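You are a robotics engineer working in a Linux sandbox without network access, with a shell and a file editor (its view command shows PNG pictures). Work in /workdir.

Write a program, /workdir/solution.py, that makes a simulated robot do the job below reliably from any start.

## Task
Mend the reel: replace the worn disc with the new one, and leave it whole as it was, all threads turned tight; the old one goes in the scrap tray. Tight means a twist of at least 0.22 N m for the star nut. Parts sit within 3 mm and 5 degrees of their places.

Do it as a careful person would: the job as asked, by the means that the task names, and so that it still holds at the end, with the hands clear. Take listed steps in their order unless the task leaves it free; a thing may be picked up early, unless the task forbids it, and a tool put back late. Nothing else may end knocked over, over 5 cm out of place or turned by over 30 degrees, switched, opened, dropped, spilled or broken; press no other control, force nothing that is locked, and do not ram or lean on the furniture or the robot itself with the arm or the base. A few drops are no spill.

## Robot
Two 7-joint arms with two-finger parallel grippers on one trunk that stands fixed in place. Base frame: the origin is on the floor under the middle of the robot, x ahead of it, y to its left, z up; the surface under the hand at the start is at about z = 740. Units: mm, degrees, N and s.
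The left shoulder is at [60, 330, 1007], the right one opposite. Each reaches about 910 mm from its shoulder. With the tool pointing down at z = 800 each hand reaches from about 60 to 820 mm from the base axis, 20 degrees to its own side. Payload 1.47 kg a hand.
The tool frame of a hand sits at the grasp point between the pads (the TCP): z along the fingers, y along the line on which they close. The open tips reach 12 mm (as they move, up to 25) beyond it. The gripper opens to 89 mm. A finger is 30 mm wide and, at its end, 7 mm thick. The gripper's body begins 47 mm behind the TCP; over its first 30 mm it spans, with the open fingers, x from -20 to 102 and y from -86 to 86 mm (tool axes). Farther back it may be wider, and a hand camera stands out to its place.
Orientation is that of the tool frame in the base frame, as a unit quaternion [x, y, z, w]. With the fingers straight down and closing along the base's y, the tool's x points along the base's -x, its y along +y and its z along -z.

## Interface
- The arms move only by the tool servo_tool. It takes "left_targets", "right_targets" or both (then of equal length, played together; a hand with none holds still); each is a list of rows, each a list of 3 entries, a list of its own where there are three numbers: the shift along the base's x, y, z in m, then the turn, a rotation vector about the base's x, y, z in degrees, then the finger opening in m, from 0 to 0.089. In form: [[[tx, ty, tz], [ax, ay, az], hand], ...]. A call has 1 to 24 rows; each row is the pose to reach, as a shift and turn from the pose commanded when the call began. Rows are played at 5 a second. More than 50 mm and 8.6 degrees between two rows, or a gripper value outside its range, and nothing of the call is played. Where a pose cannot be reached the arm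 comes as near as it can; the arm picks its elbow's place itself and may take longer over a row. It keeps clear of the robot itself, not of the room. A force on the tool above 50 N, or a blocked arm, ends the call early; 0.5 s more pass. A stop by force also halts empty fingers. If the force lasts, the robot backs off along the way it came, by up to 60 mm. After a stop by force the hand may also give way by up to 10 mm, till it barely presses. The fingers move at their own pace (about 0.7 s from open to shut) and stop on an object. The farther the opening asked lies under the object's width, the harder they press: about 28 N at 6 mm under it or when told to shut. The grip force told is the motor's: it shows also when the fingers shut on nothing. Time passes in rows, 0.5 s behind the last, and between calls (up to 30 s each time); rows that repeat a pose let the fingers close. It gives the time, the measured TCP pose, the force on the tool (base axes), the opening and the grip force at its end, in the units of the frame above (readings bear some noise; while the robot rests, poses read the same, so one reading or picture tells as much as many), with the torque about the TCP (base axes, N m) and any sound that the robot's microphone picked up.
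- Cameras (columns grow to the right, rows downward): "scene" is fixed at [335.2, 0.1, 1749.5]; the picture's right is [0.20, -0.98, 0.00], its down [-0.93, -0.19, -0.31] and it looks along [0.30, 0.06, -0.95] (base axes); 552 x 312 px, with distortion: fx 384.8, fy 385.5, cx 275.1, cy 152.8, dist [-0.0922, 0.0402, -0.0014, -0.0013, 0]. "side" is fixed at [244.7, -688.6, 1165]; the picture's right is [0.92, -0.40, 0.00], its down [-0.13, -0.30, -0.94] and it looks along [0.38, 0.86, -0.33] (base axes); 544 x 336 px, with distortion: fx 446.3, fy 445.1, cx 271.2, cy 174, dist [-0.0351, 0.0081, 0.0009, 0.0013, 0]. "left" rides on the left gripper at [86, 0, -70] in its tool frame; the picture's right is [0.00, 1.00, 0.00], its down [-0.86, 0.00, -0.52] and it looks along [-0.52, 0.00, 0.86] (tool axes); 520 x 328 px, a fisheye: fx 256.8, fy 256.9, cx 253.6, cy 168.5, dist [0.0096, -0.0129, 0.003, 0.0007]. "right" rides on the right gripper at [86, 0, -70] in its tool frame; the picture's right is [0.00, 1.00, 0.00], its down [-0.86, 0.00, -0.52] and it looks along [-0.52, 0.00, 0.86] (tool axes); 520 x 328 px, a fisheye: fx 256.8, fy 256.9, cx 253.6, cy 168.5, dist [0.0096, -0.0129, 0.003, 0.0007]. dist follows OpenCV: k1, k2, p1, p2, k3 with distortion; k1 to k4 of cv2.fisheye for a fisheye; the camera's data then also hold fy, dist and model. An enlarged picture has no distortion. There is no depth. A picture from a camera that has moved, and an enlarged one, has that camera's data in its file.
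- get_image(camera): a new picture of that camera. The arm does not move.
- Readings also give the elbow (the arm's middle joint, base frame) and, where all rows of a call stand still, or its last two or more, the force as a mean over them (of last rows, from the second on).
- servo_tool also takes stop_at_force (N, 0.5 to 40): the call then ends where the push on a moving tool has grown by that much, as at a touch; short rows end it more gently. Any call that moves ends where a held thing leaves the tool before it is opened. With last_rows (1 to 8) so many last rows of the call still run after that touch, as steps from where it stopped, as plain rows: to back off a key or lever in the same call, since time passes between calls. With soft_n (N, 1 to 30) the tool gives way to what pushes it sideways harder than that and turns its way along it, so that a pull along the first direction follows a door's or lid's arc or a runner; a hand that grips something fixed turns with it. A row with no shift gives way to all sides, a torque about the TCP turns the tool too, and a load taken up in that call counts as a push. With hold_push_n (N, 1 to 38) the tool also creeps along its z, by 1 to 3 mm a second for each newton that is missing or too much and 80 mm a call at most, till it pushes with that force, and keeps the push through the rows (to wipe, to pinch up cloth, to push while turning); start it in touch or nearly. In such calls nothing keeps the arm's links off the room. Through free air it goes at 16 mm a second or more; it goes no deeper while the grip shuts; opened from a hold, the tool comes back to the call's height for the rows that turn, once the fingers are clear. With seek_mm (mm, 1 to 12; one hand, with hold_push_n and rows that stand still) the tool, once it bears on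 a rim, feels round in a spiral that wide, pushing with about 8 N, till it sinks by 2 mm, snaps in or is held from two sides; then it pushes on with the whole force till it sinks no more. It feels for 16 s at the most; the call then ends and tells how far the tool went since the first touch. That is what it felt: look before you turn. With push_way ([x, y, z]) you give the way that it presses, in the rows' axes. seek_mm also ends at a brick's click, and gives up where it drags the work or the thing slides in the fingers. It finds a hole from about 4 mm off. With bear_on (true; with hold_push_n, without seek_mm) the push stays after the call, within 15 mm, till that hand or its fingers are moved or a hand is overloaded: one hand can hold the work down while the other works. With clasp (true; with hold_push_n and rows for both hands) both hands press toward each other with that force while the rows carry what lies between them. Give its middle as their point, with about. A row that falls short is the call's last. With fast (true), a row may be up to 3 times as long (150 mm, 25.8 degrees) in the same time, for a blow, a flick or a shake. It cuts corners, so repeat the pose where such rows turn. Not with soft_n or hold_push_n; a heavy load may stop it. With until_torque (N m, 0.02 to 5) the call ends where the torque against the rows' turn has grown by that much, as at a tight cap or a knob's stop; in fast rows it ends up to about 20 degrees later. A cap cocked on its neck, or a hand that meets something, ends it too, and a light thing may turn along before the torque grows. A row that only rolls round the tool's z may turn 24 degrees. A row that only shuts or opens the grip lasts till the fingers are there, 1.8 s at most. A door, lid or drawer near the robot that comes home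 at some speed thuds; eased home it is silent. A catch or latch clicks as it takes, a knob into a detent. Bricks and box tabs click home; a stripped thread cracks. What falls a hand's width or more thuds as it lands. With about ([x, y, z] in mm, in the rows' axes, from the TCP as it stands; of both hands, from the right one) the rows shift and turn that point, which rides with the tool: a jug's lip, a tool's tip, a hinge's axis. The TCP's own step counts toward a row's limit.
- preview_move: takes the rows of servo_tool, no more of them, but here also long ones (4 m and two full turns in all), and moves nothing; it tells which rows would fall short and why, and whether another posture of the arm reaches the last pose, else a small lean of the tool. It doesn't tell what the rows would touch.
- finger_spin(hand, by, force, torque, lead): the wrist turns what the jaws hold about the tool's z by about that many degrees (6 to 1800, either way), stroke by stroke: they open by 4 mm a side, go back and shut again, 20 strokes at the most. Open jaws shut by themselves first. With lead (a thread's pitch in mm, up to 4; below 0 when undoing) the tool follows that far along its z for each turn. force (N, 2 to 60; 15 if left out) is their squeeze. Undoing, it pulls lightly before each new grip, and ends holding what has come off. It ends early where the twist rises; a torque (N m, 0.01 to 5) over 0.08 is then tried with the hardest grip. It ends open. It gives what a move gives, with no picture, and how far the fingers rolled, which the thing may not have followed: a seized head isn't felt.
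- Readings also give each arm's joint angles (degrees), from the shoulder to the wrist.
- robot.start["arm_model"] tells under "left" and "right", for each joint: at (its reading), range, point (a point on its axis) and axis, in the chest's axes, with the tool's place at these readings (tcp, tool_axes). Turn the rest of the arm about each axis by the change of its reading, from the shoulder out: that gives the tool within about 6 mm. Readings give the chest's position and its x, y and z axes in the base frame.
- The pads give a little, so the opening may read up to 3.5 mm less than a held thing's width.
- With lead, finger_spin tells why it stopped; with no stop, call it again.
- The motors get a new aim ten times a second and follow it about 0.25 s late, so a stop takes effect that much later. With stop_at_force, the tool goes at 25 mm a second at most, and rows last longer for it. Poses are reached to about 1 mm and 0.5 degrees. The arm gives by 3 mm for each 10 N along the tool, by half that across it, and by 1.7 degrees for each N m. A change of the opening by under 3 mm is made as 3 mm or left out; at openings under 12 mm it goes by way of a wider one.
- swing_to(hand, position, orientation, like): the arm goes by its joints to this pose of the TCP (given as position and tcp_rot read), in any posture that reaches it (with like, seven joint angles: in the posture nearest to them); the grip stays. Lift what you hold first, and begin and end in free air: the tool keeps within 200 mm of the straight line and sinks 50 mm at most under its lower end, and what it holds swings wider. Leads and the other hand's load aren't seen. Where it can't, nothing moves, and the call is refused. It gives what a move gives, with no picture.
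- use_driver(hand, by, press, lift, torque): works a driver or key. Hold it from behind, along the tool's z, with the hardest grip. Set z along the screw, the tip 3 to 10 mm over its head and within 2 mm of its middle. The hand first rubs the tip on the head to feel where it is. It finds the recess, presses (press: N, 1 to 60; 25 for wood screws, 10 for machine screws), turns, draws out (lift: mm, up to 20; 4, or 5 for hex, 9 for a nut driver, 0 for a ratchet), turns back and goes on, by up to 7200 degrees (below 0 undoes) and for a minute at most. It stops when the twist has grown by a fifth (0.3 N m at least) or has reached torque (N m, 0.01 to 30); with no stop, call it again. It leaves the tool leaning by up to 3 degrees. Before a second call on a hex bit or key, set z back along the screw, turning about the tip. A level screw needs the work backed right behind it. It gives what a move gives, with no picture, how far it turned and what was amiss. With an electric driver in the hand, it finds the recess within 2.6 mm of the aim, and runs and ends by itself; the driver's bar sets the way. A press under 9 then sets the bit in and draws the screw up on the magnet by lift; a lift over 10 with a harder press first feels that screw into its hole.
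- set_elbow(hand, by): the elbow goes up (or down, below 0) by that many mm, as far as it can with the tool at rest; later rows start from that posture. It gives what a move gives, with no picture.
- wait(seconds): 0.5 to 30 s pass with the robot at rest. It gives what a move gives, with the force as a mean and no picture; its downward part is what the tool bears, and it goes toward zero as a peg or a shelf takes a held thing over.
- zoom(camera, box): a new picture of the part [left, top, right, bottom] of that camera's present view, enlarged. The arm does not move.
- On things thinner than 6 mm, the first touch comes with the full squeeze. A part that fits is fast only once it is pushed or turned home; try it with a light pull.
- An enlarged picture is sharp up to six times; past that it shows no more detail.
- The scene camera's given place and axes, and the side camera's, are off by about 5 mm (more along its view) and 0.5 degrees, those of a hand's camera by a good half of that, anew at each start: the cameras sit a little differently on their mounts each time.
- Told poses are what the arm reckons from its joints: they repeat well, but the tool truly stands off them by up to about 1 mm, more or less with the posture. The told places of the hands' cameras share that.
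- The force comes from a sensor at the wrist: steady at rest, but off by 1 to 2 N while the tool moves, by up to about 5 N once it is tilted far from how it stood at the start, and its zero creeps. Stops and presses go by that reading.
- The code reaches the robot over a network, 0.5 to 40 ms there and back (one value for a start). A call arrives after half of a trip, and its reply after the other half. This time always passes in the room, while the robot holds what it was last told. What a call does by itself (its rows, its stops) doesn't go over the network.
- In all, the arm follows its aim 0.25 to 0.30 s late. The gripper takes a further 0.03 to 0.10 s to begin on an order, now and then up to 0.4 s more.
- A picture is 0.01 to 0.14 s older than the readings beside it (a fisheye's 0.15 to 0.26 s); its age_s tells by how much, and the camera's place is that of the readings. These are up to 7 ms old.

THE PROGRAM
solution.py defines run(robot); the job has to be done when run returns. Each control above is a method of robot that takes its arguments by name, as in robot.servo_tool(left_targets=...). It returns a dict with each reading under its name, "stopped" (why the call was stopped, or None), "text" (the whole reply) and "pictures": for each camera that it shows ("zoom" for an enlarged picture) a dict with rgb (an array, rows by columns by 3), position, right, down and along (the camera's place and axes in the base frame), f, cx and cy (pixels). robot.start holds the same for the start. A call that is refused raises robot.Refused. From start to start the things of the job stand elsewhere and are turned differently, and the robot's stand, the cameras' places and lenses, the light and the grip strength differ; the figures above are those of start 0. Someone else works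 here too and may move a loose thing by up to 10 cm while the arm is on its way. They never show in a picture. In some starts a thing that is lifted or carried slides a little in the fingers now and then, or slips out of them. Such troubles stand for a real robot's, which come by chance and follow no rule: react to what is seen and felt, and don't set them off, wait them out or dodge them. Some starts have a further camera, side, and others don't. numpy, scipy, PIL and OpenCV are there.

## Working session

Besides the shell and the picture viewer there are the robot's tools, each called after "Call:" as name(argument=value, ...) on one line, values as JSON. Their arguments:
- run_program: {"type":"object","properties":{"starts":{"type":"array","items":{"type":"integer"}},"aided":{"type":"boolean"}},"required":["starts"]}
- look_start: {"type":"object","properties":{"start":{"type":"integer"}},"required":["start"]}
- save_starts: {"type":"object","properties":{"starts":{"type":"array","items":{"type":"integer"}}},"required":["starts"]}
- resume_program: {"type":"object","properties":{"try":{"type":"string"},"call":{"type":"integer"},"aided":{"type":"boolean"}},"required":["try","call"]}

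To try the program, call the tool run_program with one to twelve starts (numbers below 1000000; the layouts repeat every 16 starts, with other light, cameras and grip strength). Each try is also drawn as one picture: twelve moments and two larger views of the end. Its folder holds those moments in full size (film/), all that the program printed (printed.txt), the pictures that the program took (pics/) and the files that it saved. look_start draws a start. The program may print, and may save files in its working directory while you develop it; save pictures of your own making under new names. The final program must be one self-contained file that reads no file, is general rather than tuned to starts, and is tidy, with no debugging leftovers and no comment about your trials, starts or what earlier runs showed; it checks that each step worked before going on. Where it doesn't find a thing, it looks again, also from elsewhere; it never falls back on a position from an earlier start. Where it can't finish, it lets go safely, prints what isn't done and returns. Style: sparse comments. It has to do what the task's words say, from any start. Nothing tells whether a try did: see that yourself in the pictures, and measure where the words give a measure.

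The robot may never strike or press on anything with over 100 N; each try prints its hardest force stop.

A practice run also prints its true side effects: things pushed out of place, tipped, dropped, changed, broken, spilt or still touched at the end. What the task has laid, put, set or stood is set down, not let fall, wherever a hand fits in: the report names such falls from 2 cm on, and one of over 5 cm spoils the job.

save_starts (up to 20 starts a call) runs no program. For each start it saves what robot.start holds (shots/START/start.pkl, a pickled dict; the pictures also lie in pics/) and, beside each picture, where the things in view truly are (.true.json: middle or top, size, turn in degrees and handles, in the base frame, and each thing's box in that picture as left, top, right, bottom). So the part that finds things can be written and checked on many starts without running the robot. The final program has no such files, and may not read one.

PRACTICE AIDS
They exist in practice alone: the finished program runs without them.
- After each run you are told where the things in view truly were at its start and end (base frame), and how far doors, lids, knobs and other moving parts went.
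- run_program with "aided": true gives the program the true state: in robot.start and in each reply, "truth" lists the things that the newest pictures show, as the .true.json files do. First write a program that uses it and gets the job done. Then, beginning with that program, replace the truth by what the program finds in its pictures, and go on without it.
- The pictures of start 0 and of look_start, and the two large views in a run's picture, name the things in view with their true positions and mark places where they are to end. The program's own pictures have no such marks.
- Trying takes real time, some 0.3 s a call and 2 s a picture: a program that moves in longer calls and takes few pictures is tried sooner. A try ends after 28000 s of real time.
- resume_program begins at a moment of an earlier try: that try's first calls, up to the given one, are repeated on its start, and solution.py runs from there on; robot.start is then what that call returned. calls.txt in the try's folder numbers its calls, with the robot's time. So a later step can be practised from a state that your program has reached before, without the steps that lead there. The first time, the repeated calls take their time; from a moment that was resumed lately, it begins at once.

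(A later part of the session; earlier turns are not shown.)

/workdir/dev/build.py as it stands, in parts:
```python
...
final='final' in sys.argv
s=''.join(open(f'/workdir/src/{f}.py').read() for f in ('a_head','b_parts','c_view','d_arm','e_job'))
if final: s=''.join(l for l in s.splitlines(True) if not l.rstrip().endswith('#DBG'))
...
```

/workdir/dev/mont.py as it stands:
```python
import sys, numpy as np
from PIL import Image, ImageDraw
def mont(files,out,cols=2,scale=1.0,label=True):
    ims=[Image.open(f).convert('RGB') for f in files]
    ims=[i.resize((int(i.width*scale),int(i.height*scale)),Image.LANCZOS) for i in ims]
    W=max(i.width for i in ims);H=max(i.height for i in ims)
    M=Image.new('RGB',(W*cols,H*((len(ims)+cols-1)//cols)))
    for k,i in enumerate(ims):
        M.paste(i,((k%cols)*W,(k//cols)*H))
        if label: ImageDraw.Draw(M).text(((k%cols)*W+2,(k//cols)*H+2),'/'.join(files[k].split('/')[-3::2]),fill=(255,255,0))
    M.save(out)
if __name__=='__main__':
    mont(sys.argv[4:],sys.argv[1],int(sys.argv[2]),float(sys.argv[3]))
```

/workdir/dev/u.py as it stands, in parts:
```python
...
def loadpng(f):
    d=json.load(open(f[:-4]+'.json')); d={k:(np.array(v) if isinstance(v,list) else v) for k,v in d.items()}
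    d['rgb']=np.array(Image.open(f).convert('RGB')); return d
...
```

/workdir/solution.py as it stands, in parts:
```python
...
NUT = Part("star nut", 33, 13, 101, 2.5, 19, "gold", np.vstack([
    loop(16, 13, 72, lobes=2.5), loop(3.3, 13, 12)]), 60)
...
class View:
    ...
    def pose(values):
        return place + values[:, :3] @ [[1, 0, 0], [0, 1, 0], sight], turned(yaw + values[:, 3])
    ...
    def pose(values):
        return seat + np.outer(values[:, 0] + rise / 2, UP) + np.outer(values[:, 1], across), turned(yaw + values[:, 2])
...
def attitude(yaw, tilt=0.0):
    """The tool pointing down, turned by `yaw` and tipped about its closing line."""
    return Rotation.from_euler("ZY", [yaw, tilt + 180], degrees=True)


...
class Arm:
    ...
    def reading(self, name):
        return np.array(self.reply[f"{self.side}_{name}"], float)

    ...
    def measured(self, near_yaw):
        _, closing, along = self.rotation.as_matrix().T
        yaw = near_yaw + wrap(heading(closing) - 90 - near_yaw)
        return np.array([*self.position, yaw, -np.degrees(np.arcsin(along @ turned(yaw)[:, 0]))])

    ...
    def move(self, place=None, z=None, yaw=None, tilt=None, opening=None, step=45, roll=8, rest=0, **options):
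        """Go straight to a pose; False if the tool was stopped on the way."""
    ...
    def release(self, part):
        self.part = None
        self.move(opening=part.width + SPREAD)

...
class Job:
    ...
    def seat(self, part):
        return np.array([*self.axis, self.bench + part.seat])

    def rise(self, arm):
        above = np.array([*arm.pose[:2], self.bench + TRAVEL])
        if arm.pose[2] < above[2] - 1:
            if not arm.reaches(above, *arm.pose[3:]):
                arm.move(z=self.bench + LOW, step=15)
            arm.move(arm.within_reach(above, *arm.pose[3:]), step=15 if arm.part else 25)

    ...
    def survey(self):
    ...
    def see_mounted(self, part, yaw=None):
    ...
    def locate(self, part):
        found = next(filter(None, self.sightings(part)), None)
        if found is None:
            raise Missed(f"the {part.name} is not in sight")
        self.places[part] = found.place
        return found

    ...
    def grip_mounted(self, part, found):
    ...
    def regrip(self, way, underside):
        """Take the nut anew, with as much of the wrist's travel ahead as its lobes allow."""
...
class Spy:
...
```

View /workdir/v.png

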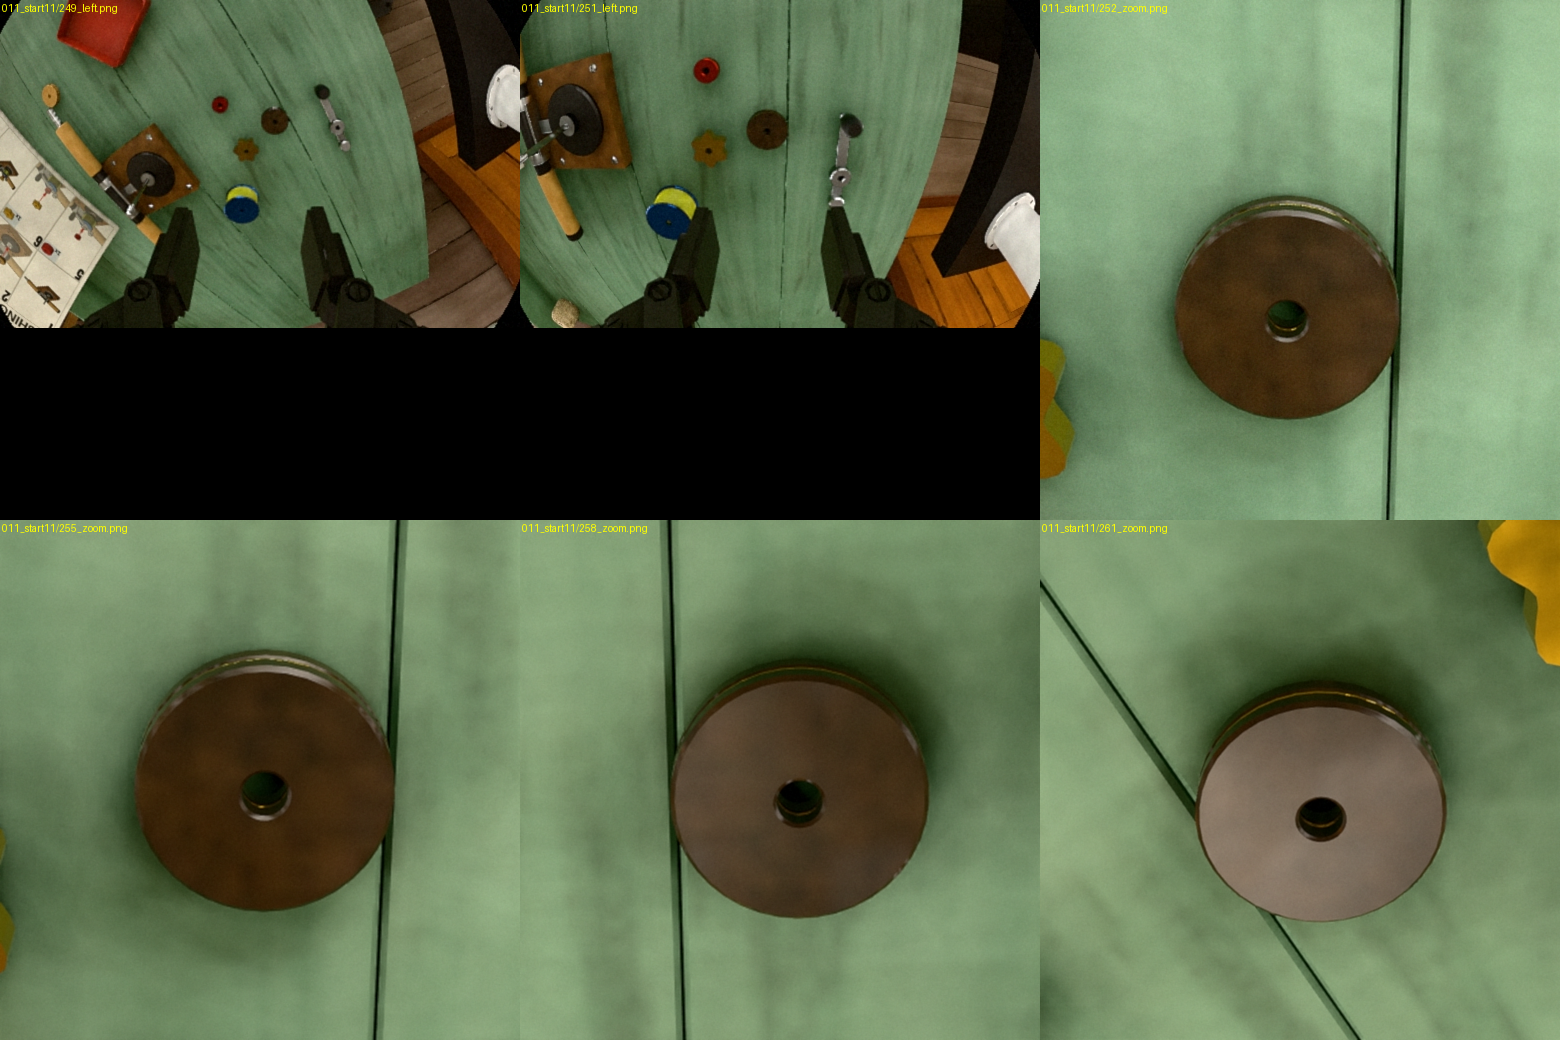

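View /workdir/runs/011_start11/film.png

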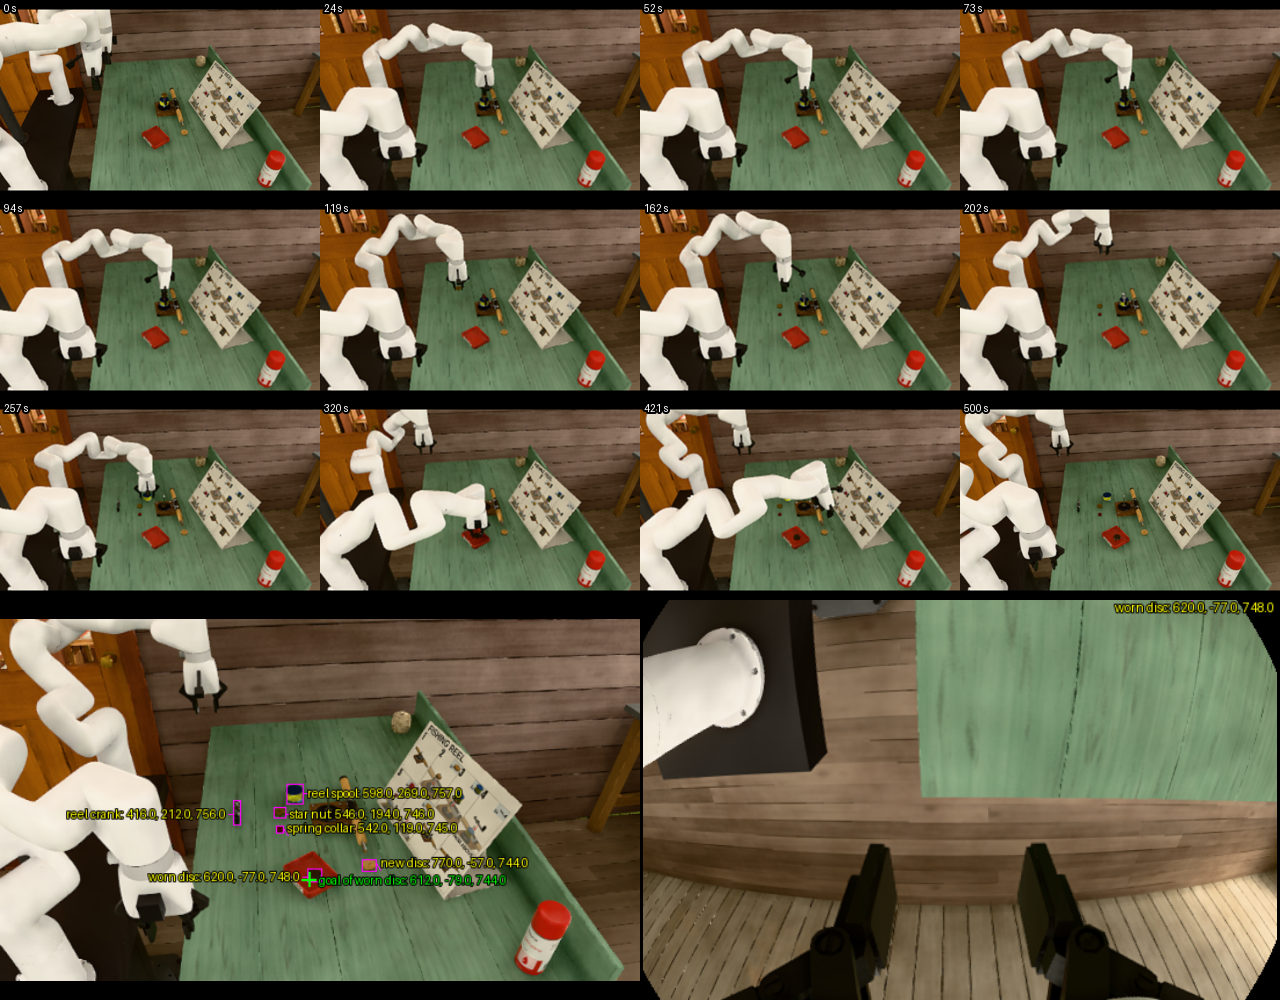

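```bash
cd /workdir; sed 's/ ".*//; s/stopped in row.*//' runs/011_start11/printed.txt | cut -c1-150 | sed -n '/DONE take off the spool/,/DONE put the worn/p' | head -16;  python3 dev/mont.py v.png 3 1 runs/011_start11/pics/28[2-9]*png runs/011_start11/pics/29[0-9]*png runs/011_start11/film/10*
```

```text
 260.2 c197 p74 DONE take off the spool
 262.0 c199 p75   mounted? worn disc +-1.9 yaw 0.0 score 0.56 T[690, 150] z776 y-90 t0
 269.2 c202 p75   grip worn disc [690.2 150.8 805.5] w 38.0 f 26.3 F [ 0.4 -0.1  2.4]
 271.1 c203 p75   plan cost 0.0 left yaw 90 tilt 0.0
 272.7 c204 p75     off [25.7 78.1 -0.1] F [ 0.5 -0.4 -0.3]
Trying again: lost sight of the scrap tray
 274.9 c206 p76     off [25.8 78.  -0.3] F [ 0.7 -0.5 -0.2]
 276.1 c207 p76     off [24.7 76.5 -0. ] F [ 0.5 -0.3 -0.2]
 279.0 c208 p76     off [23.4 76.   0.3] F [ 0.4 -0.3 -0.1]
 281.5 c209 p76     stop [490.6 176.8 769.8] F [ 0.5 -0.6  0.3] 
 281.5 c209 p76   set down worn disc at [468.  102.  738.8] gap 0.9
 282.4 c210 p76     off [22.6 74.8  0. ] F [ 0.5 -0.5  0. ]
 284.2 c211 p76     off [21.3 73.6  0.4] F [ 0.4 -0.4 -0.2]
 285.8 c212 p76     off [19.8 72.1  0.4] F [ 0.5 -0.6 -0.3]
 287.4 c214 p77     off [19.1 71.8 -0.7] F [ 0.4 -0.6  0.1]
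 287.4 c216 p79   loose? worn disc [490. 176.] 0.91 -> [490.  177.5 738.8] yaw 0.0 score 0.76 T[491, 177] z740 y-90 t0
```

View /workdir/v.png

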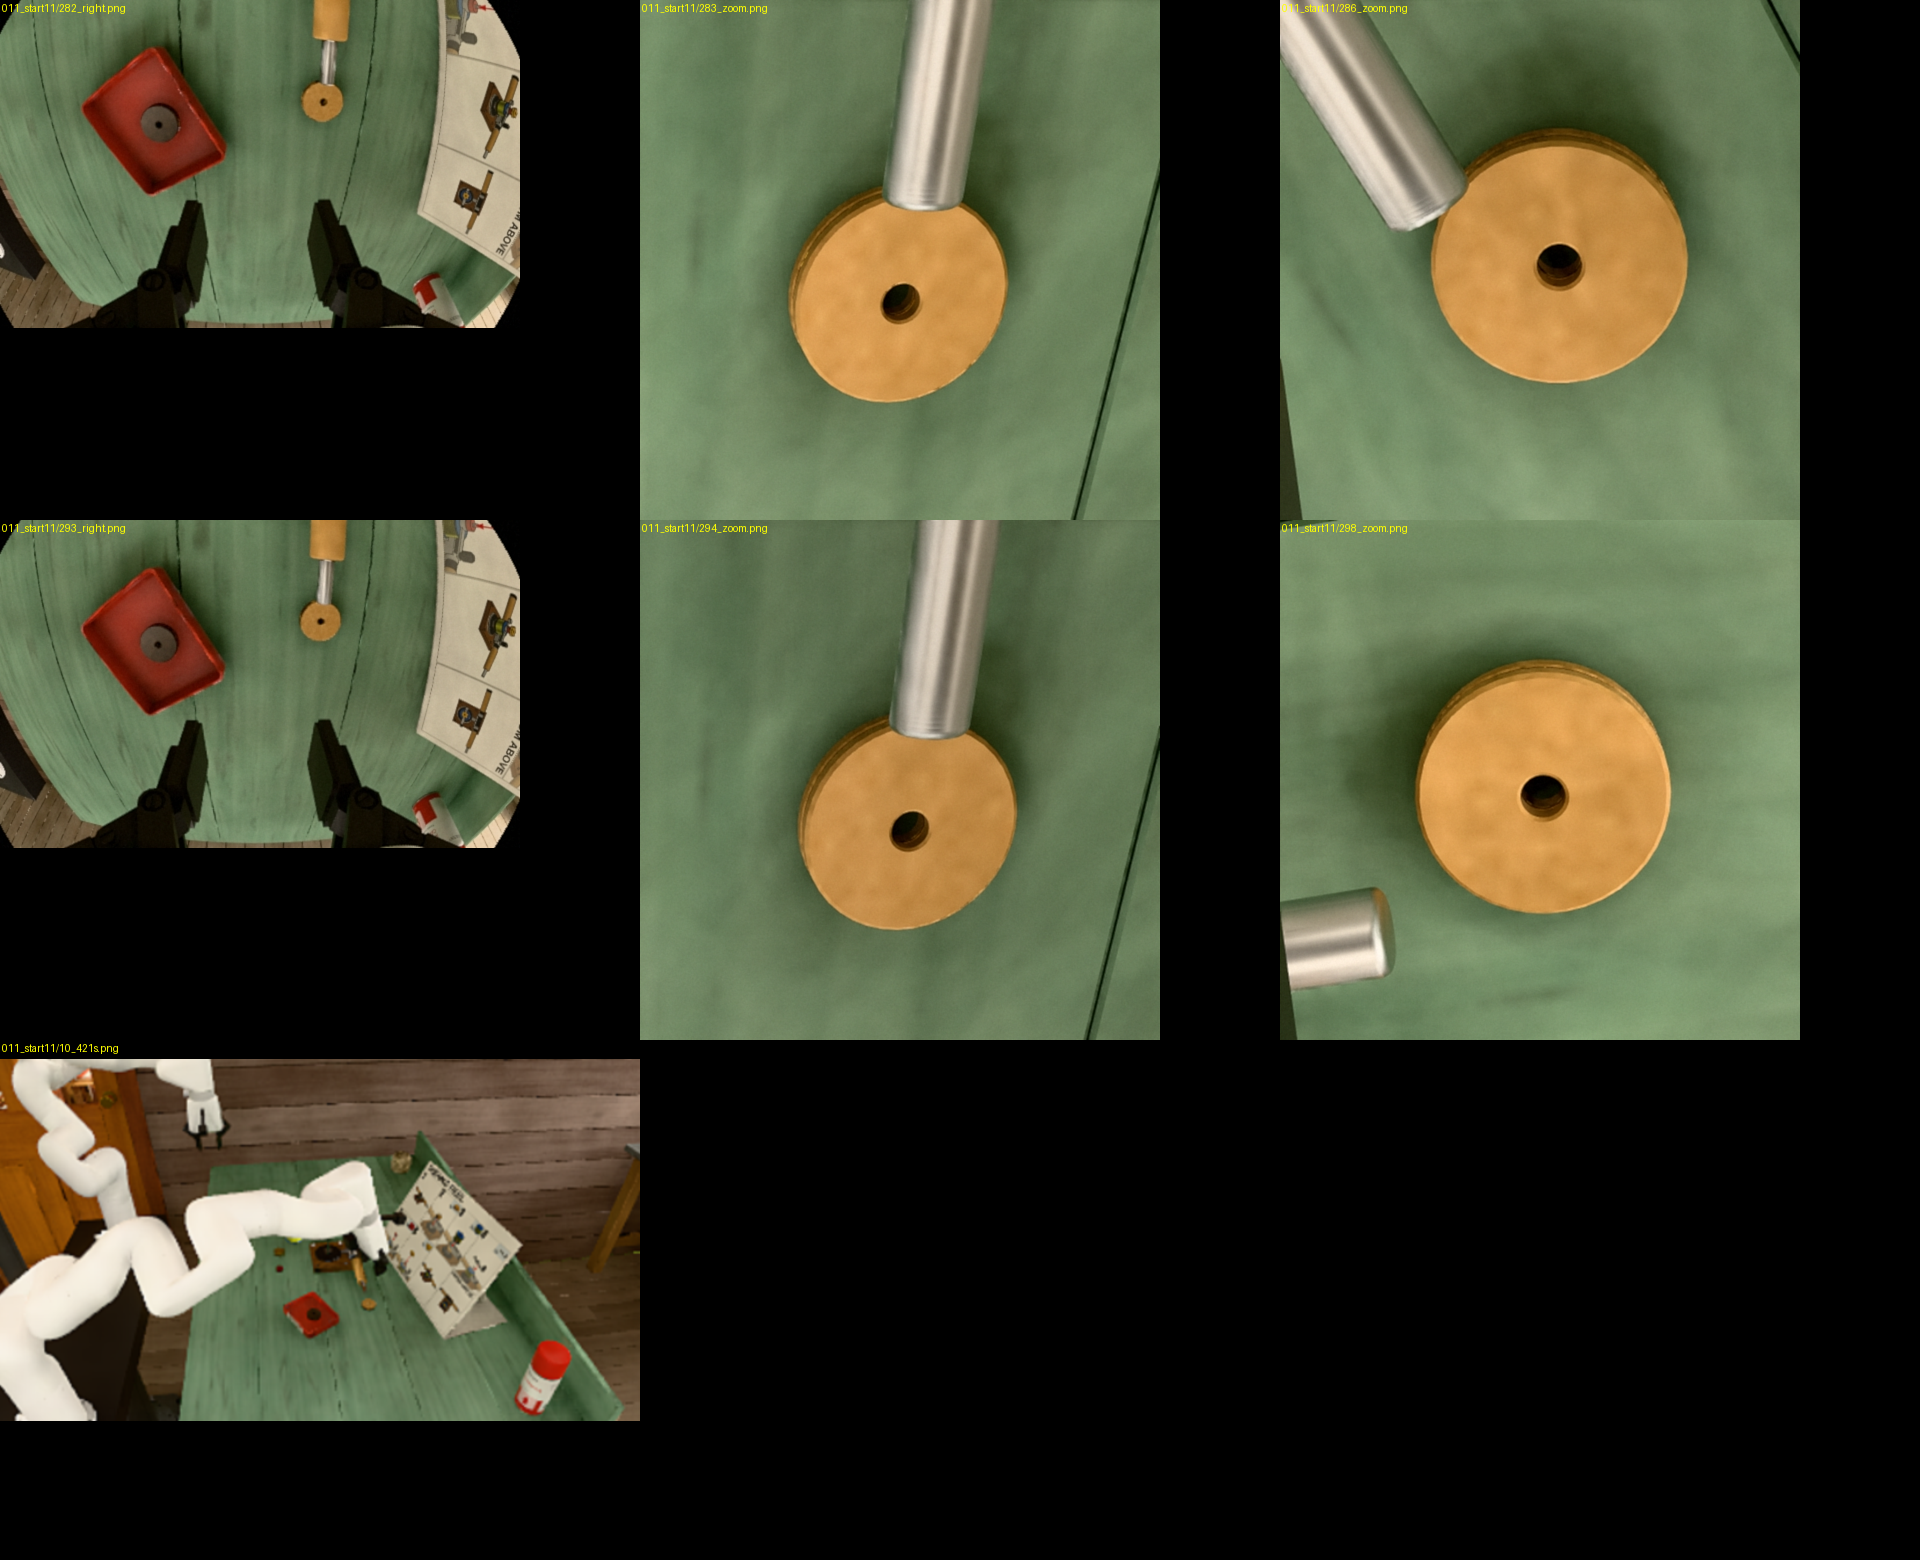

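```bash
cd /workdir; cp solution.py dev/v1.py; cat >> solution.py <<'E'

def run(robot):
    robot = Spy(robot); job = Job(robot); job.survey(); arm = job.main
    def show(t): print(t, arm.position, arm.reading("joint angles"), arm.reading("elbow"))
    def pv(place, yaw, tilt):
        rows=[[((np.array(place)-arm.aim)/1000).tolist(), (attitude(yaw,tilt)*arm.turn.inv()).as_rotvec(degrees=True).tolist(), 0.05]]
        r=robot.preview_move(left_targets=rows); print("PV",place,yaw,tilt,r["text"][:500])
    show("reel")
    pv([613,-79,900],90,0); pv([613,-79,780],90,0); pv([650,-145,900],100,17)
    arm.move([613,-79,900],rest=1); print(arm.reply["text"]); show("short")
    arm.pose=arm.measured(90); arm.aim=arm.position
    arm.move([613,-79,900],step=15); print(arm.reply["text"][:400]); show("again")
    arm.pose=arm.measured(90); arm.aim=arm.position; arm.turn=arm.rotation
    found=job.locate(NUT); job.grip_mounted(NUT,found); job.regrip(-1, job.seat(NUT)[2])
    for k in range(10):
        arm.move(yaw=arm.pose[3]-4); o=[float(arm.reading("moment")[2])]
        if k in (0,5,7,9):
            for _ in range(2):
                arm.reply=robot.wait(seconds=0.5); o.append(float(arm.reading("moment")[2]))
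            if k==9: print(arm.reply["text"])
            for _ in range(3):
                arm.move(); o.append(float(arm.reading("moment")[2]))
            arm.move(rest=3); o.append(float(arm.reading("moment")[2]))
        print(k,o,arm.width,arm.measured(arm.pose[3])[3]-arm.pose[3])
    print(arm.reply["text"])
    arm.release(NUT); print([ (arm.move(), float(arm.reading("moment")[2]))[1] for _ in range(4)])
    job.rise(arm); job.see_mounted(NUT)
E
```

```text
(no output)
```

Call:
run_program(starts=[11], aided=true)

```text
start 11: the program ran to its end; ended at 80 s after 71 calls; force stops 0; side effects: none; picture: runs/012_start11/film.png
truly, at the start (base frame, mm): new disc middle [770.0, -57.0, 744.0], turned -179.0 degrees; reel spool middle [690.0, 150.0, 802.0], turned -90.0 degrees; reel crank middle [690.0, 136.0, 835.0], turned -90.0 degrees; spring collar middle [690.0, 150.0, 836.0], turned -90.0 degrees; star nut middle [690.0, 150.0, 847.0], turned -90.0 degrees; worn disc middle [690.0, 150.0, 780.0], turned -90.0 degrees; scrap tray top [612.0, -79.0, 744.0], turned -61.0 degrees; scrap tray middle [612.0, -79.0, 752.0], turned -61.0 degrees
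truly, at the end (base frame, mm): new disc middle [770.0, -57.0, 744.0], turned -179.0 degrees; reel spool middle [690.0, 150.0, 802.0], turned -90.0 degrees; reel crank middle [690.0, 136.0, 835.0], turned -90.0 degrees; spring collar middle [690.0, 150.0, 836.0], turned -90.0 degrees; star nut middle [690.0, 150.0, 847.0], turned -128.0 degrees; worn disc middle [690.0, 150.0, 780.0], turned -90.0 degrees; scrap tray top [612.0, -79.0, 744.0], turned -61.0 degrees; scrap tray middle [612.0, -79.0, 752.0], turned -61.0 degrees; leaflet middle [987.0, 24.0, 873.0], turned -80.0 degrees
 -73.9 -89.7  59.  -76.4  98.4 -34.4] [ 345.1  298.9 1087.9]
  30.8 c21 p5   mounted? star nut +-0.4 yaw -29.5 score 0.80 T[690, 150] z841 y-90 t0
  35.0 c24 p5   grip star nut [690.  150.9 866.3] w 32.9 f 24.3 F [ 2.5 -0.1  0.1]
  40.6 c29 p5   grip star nut [690.  150.4 867.1] w 32.9 f 25.5 F [2.2 0.  0.2]
0 [0.16, 0.05, 0.05, 0.05, 0.04, 0.05, 0.02] 32.9 0.13400731674227018
1 [0.16] 32.9 0.48002795480920213
2 [0.15] 32.9 0.663264713962576
3 [0.25] 32.9 0.5819568887810647
4 [0.21] 32.9 0.6632533795332165
5 [0.29, 0.16, 0.17, 0.04, 0.03, 0.1, -0.01] 32.9 0.3738688075058576
6 [0.37] 32.9 0.8149154523373454
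7 [0.44, 0.16, 0.08, 0.01, 0.09, 0.16, 0.14] 32.9 0.3530314841601694
8 [0.46] 32.9 1.068093416825377
clock: 67.3
left_position: [689.9, 150.9, 866.9]
left_tcp_rot: [0.902, 0.432, 0.002, 0.001]
left_ft_force: [0.3, -2.0, 0.3]
left_mean force: [-0.49, -2.09, 0.59]
left_moment: [0.21, 0.3, 0.23]
left_width: 32.9
left_finger_force: 25.3
left_joint angles: [156.9, -72.6, -97.0, 68.7, -71.5, 89.9, 95.8]
left_elbow: [339.2, 391.8, 1087.9]
right_position: [339.7, -400.0, 999.4]
right_tcp_rot: [0.706, 0.708, 0.001, -0.001]
right_ft_force: [-0.2, 0.2, 0.3]
right_mean force: [-0.19, 0.25, 0.37]
right_moment: [-0.03, -0.04, 0.0]
right_width: 88.8
right_finger_force: 0.0
right_joint angles: [12.2, -40.7, -20.7, 144.0, -13.6, 75.2, -90.4]
right_elbow: [-85.9, -381.1, 1261.1]
chest position: [0.0, -0.0, 1007.0]
chest axes: [[1.0, 0.0, 0.0], [0.0, 1.0, 0.0001], [0.0, -0.0001, 1.0]]
9 [0.55, 0.2, 0.23, 0.16, 0.12, 0.11, 0.23] 32.9 0.45428721515611414
clock: 70.9
left_position: [689.9, 150.8, 866.7]
left_tcp_rot: [0.902, 0.431, 0.002, 0.0]
left_ft_force: [-1.5, 1.7, 0.9]
left_mean force: [0.1, -0.39, 0.24]
left_moment: [-0.25, 0.02, 0.23]
left_width: 32.9
left_finger_force: 25.2
left_joint angles: [157.1, -72.6, -97.0, 68.6, -71.5, 90.0, 95.7]
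left_elbow: [340.2, 392.0, 1088.2]
right_position: [339.7, -400.0, 999.4]
right_tcp_rot: [0.706, 0.708, 0.001, -0.001]
right_ft_force: [-0.2, 0.4, 0.5]
right_mean force: [-0.19, 0.24, 0.38]
right_moment: [-0.05, -0.04, 0.0]
right_width: 88.8
right_finger_force: 0.1
right_joint angles: [12.2, -40.7, -20.7, 144.0, -13.6, 75.2, -90.4]
right_elbow: [-85.9, -381.1, 1261.1]
left joints allow a turn about the tool's z of: [270.0, -80.0]
chest position: [0.0, 0.1, 1007.0]
chest axes: [[1.0, 0.0, 0.0], [0.0, 1.0, 0.0], [0.0, 0.0, 1.0]]
[0.0, 0.0, 0.0, 0.0]
  80.2 c71 p6   mounted? star nut +-1.0 yaw -7.4 score 0.77 T[690, 150] z841 y-128 t0
```

```bash
cd /workdir; sed -n '7,200p' runs/012_start11/printed.txt | grep -v "^right_\|^chest" | cut -c1-520
```

```text
reel [690.  150.3 928.6] [ 161.9  -60.2 -108.9   62.5  -54.9   89.   -50.9] [ 325.   365.2 1138. ]
PV [613, -79, 900] 90 0 left hand would fall short: row 1 (row 1: joint 1 at its end (1 is at the shoulder); short by 87.0 mm and 0.0 degrees; another posture of the arm reaches the last pose)
PV [613, -79, 780] 90 0 left hand would fall short: row 1 (row 1: joint 1 at its end (1 is at the shoulder); short by 73.0 mm and 0.0 degrees; another posture of the arm reaches the last pose)
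PV [650, -145, 900] 100 17 left hand would fall short: row 1 (row 1: joint 1 at its end (1 is at the shoulder); short by 128.0 mm and 9.0 degrees; another posture of the arm reaches the last pose)
  27.6 c18 p4     off [28.1 83.1 11.3] F [ 0.2 -0.1  0. ] "allow a turn about the tool's z of: [140.0, -210.0]\nchest position: [0.0, 0.1, 1007.0]\nchest axes: [[1.0, 0.0, 0.0], [0.0, 1.0, 0.0], [0.0, 0.0, 1.0]]"
clock: 27.6
left_position: [641.1, 4.1, 911.3]
left_tcp_rot: [-0.707, 0.707, -0.001, 0.001]
left_ft_force: [0.2, -0.1, 0.0]
left_moment: [0.02, 0.03, 0.0]
left_width: 60.5
left_finger_force: 0.0
left_joint angles: [175.4, -73.9, -89.7, 58.9, -76.4, 98.5, -34.6]
left_elbow: [345.1, 300.0, 1088.9]
left hand out of reach, approached as far as the arm can: row 4 (row 4: joint 1 at its end (1 is at the shoulder); short by 6.0 mm and 0.0 degrees)
left joints allow a turn about the tool's z of: [140.0, -210.0]
short [641.1   4.1 911.3] [175.4 -73.9 -89.7  58.9 -76.4  98.5 -34.6] [ 345.1  300.  1088.9]
  29.2 c19 p4     off [26.7 80.1 10.1] F [0.3 0.1 0. ] "allow a turn about the tool's z of: [140.0, -210.0]\nchest position: [0.0, 0.1, 1007.0]\nchest axes: [[1.0, 0.0, 0.0], [0.0, 1.0, 0.0], [0.0, 0.0, 1.0]]"
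clock: 29.2
left_position: [639.7, 1.1, 910.1]
left_tcp_rot: [-0.707, 0.707, -0.001, 0.001]
left_ft_force: [0.3, 0.1, 0.0]
left_moment: [-0.01, 0.05, 0.0]
left_width: 60.5
left_finger_force: 0.2
left_joint angles: [175.7, -73.9, -89.7, 59.0, -76.4, 98.4, -34.4]
left_elbow: [345.1, 298.9, 1087.9]
left hand out of reach, approached as far as the arm can: row 1 (row 1: joint 1 at its end (1 is at the
again [639.7   1.1 910.1] [175.7 -73.9 -89.7  59.  -76.4  98.4 -34.4] [ 345.1  298.9 1087.9]
  30.8 c21 p5   mounted? star nut +-0.4 yaw -29.5 score 0.80 T[690, 150] z841 y-90 t0
  35.0 c24 p5   grip star nut [690.  150.9 866.3] w 32.9 f 24.3 F [ 2.5 -0.1  0.1]
  40.6 c29 p5   grip star nut [690.  150.4 867.1] w 32.9 f 25.5 F [2.2 0.  0.2]
0 [0.16, 0.05, 0.05, 0.05, 0.04, 0.05, 0.02] 32.9 0.13400731674227018
1 [0.16] 32.9 0.48002795480920213
2 [0.15] 32.9 0.663264713962576
3 [0.25] 32.9 0.5819568887810647
4 [0.21] 32.9 0.6632533795332165
5 [0.29, 0.16, 0.17, 0.04, 0.03, 0.1, -0.01] 32.9 0.3738688075058576
6 [0.37] 32.9 0.8149154523373454
7 [0.44, 0.16, 0.08, 0.01, 0.09, 0.16, 0.14] 32.9 0.3530314841601694
8 [0.46] 32.9 1.068093416825377
clock: 67.3
left_position: [689.9, 150.9, 866.9]
left_tcp_rot: [0.902, 0.432, 0.002, 0.001]
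left_ft_force: [0.3, -2.0, 0.3]
left_mean force: [-0.49, -2.09, 0.59]
left_moment: [0.21, 0.3, 0.23]
left_width: 32.9
left_finger_force: 25.3
left_joint angles: [156.9, -72.6, -97.0, 68.7, -71.5, 89.9, 95.8]
left_elbow: [339.2, 391.8, 1087.9]
9 [0.55, 0.2, 0.23, 0.16, 0.12, 0.11, 0.23] 32.9 0.45428721515611414
clock: 70.9
left_position: [689.9, 150.8, 866.7]
left_tcp_rot: [0.902, 0.431, 0.002, 0.0]
left_ft_force: [-1.5, 1.7, 0.9]
left_mean force: [0.1, -0.39, 0.24]
left_moment: [-0.25, 0.02, 0.23]
left_width: 32.9
left_finger_force: 25.2
left_joint angles: [157.1, -72.6, -97.0, 68.6, -71.5, 90.0, 95.7]
left_elbow: [340.2, 392.0, 1088.2]
left joints allow a turn about the tool's z of: [270.0, -80.0]
[0.0, 0.0, 0.0, 0.0]
  80.2 c71 p6   mounted? star nut +-1.0 yaw -7.4 score 0.77 T[690, 150] z841 y-128 t0
```

```bash
cd /workdir; cat > dev/ed.py <<'E'
def sub(p,a,b):
    p='/workdir/src/'+p+'.py'; s=open(p).read(); assert s.count(a)==1,(a,s.count(a)); open(p,'w').write(s.replace(a,b))
def between(p,a,b,new):
    p='/workdir/src/'+p+'.py'; s=open(p).read(); assert s.count(a)==1,(a,s.count(a)); i=s.index(a); j=s.index(b,i); open(p,'w').write(s[:i]+new+s[j:])
E
cat > dev/t6.py <<'E'
from t2 import *
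exec(open('dev/v1.py').read())
def ray(f,u,v):
    p=loadpng(f); d=p['along']+p['right']*(u-p['cx'])/p['f']+p['down']*(v-p['cy'])/p['f']; return p['position'],d/np.linalg.norm(d)
def tri(rs):
    A=sum(np.eye(3)-np.outer(d,d) for o,d in rs); b=sum((np.eye(3)-np.outer(d,d))@o for o,d in rs); return np.linalg.solve(A,b)
P='runs/011_start11/pics/'
print(tri([ray(P+'283_zoom.png',924-640,203),ray(P+'286_zoom.png',1432-1280,205),ray(P+'298_zoom.png',1383-1280,932-520)]))
print(tri([ray(P+'283_zoom.png',900-640,302),ray(P+'286_zoom.png',1559-1280,267),ray(P+'298_zoom.png',1543-1280,797-520)]))
E
python3 dev/t6.py; grep "lens err" runs/011_start11/printed.txt
```

```text
[765.7 -35.8 775.4]
[771.5 -58.2 750.5]
  18.4 c7 p3   lens error left [2.  1.8 2.5] place [689.7 150.8 841. ]
 301.8 c221 p81   lens error right [-0.5 -1.3  4.3] place [490.8 176.2 738.8]
```

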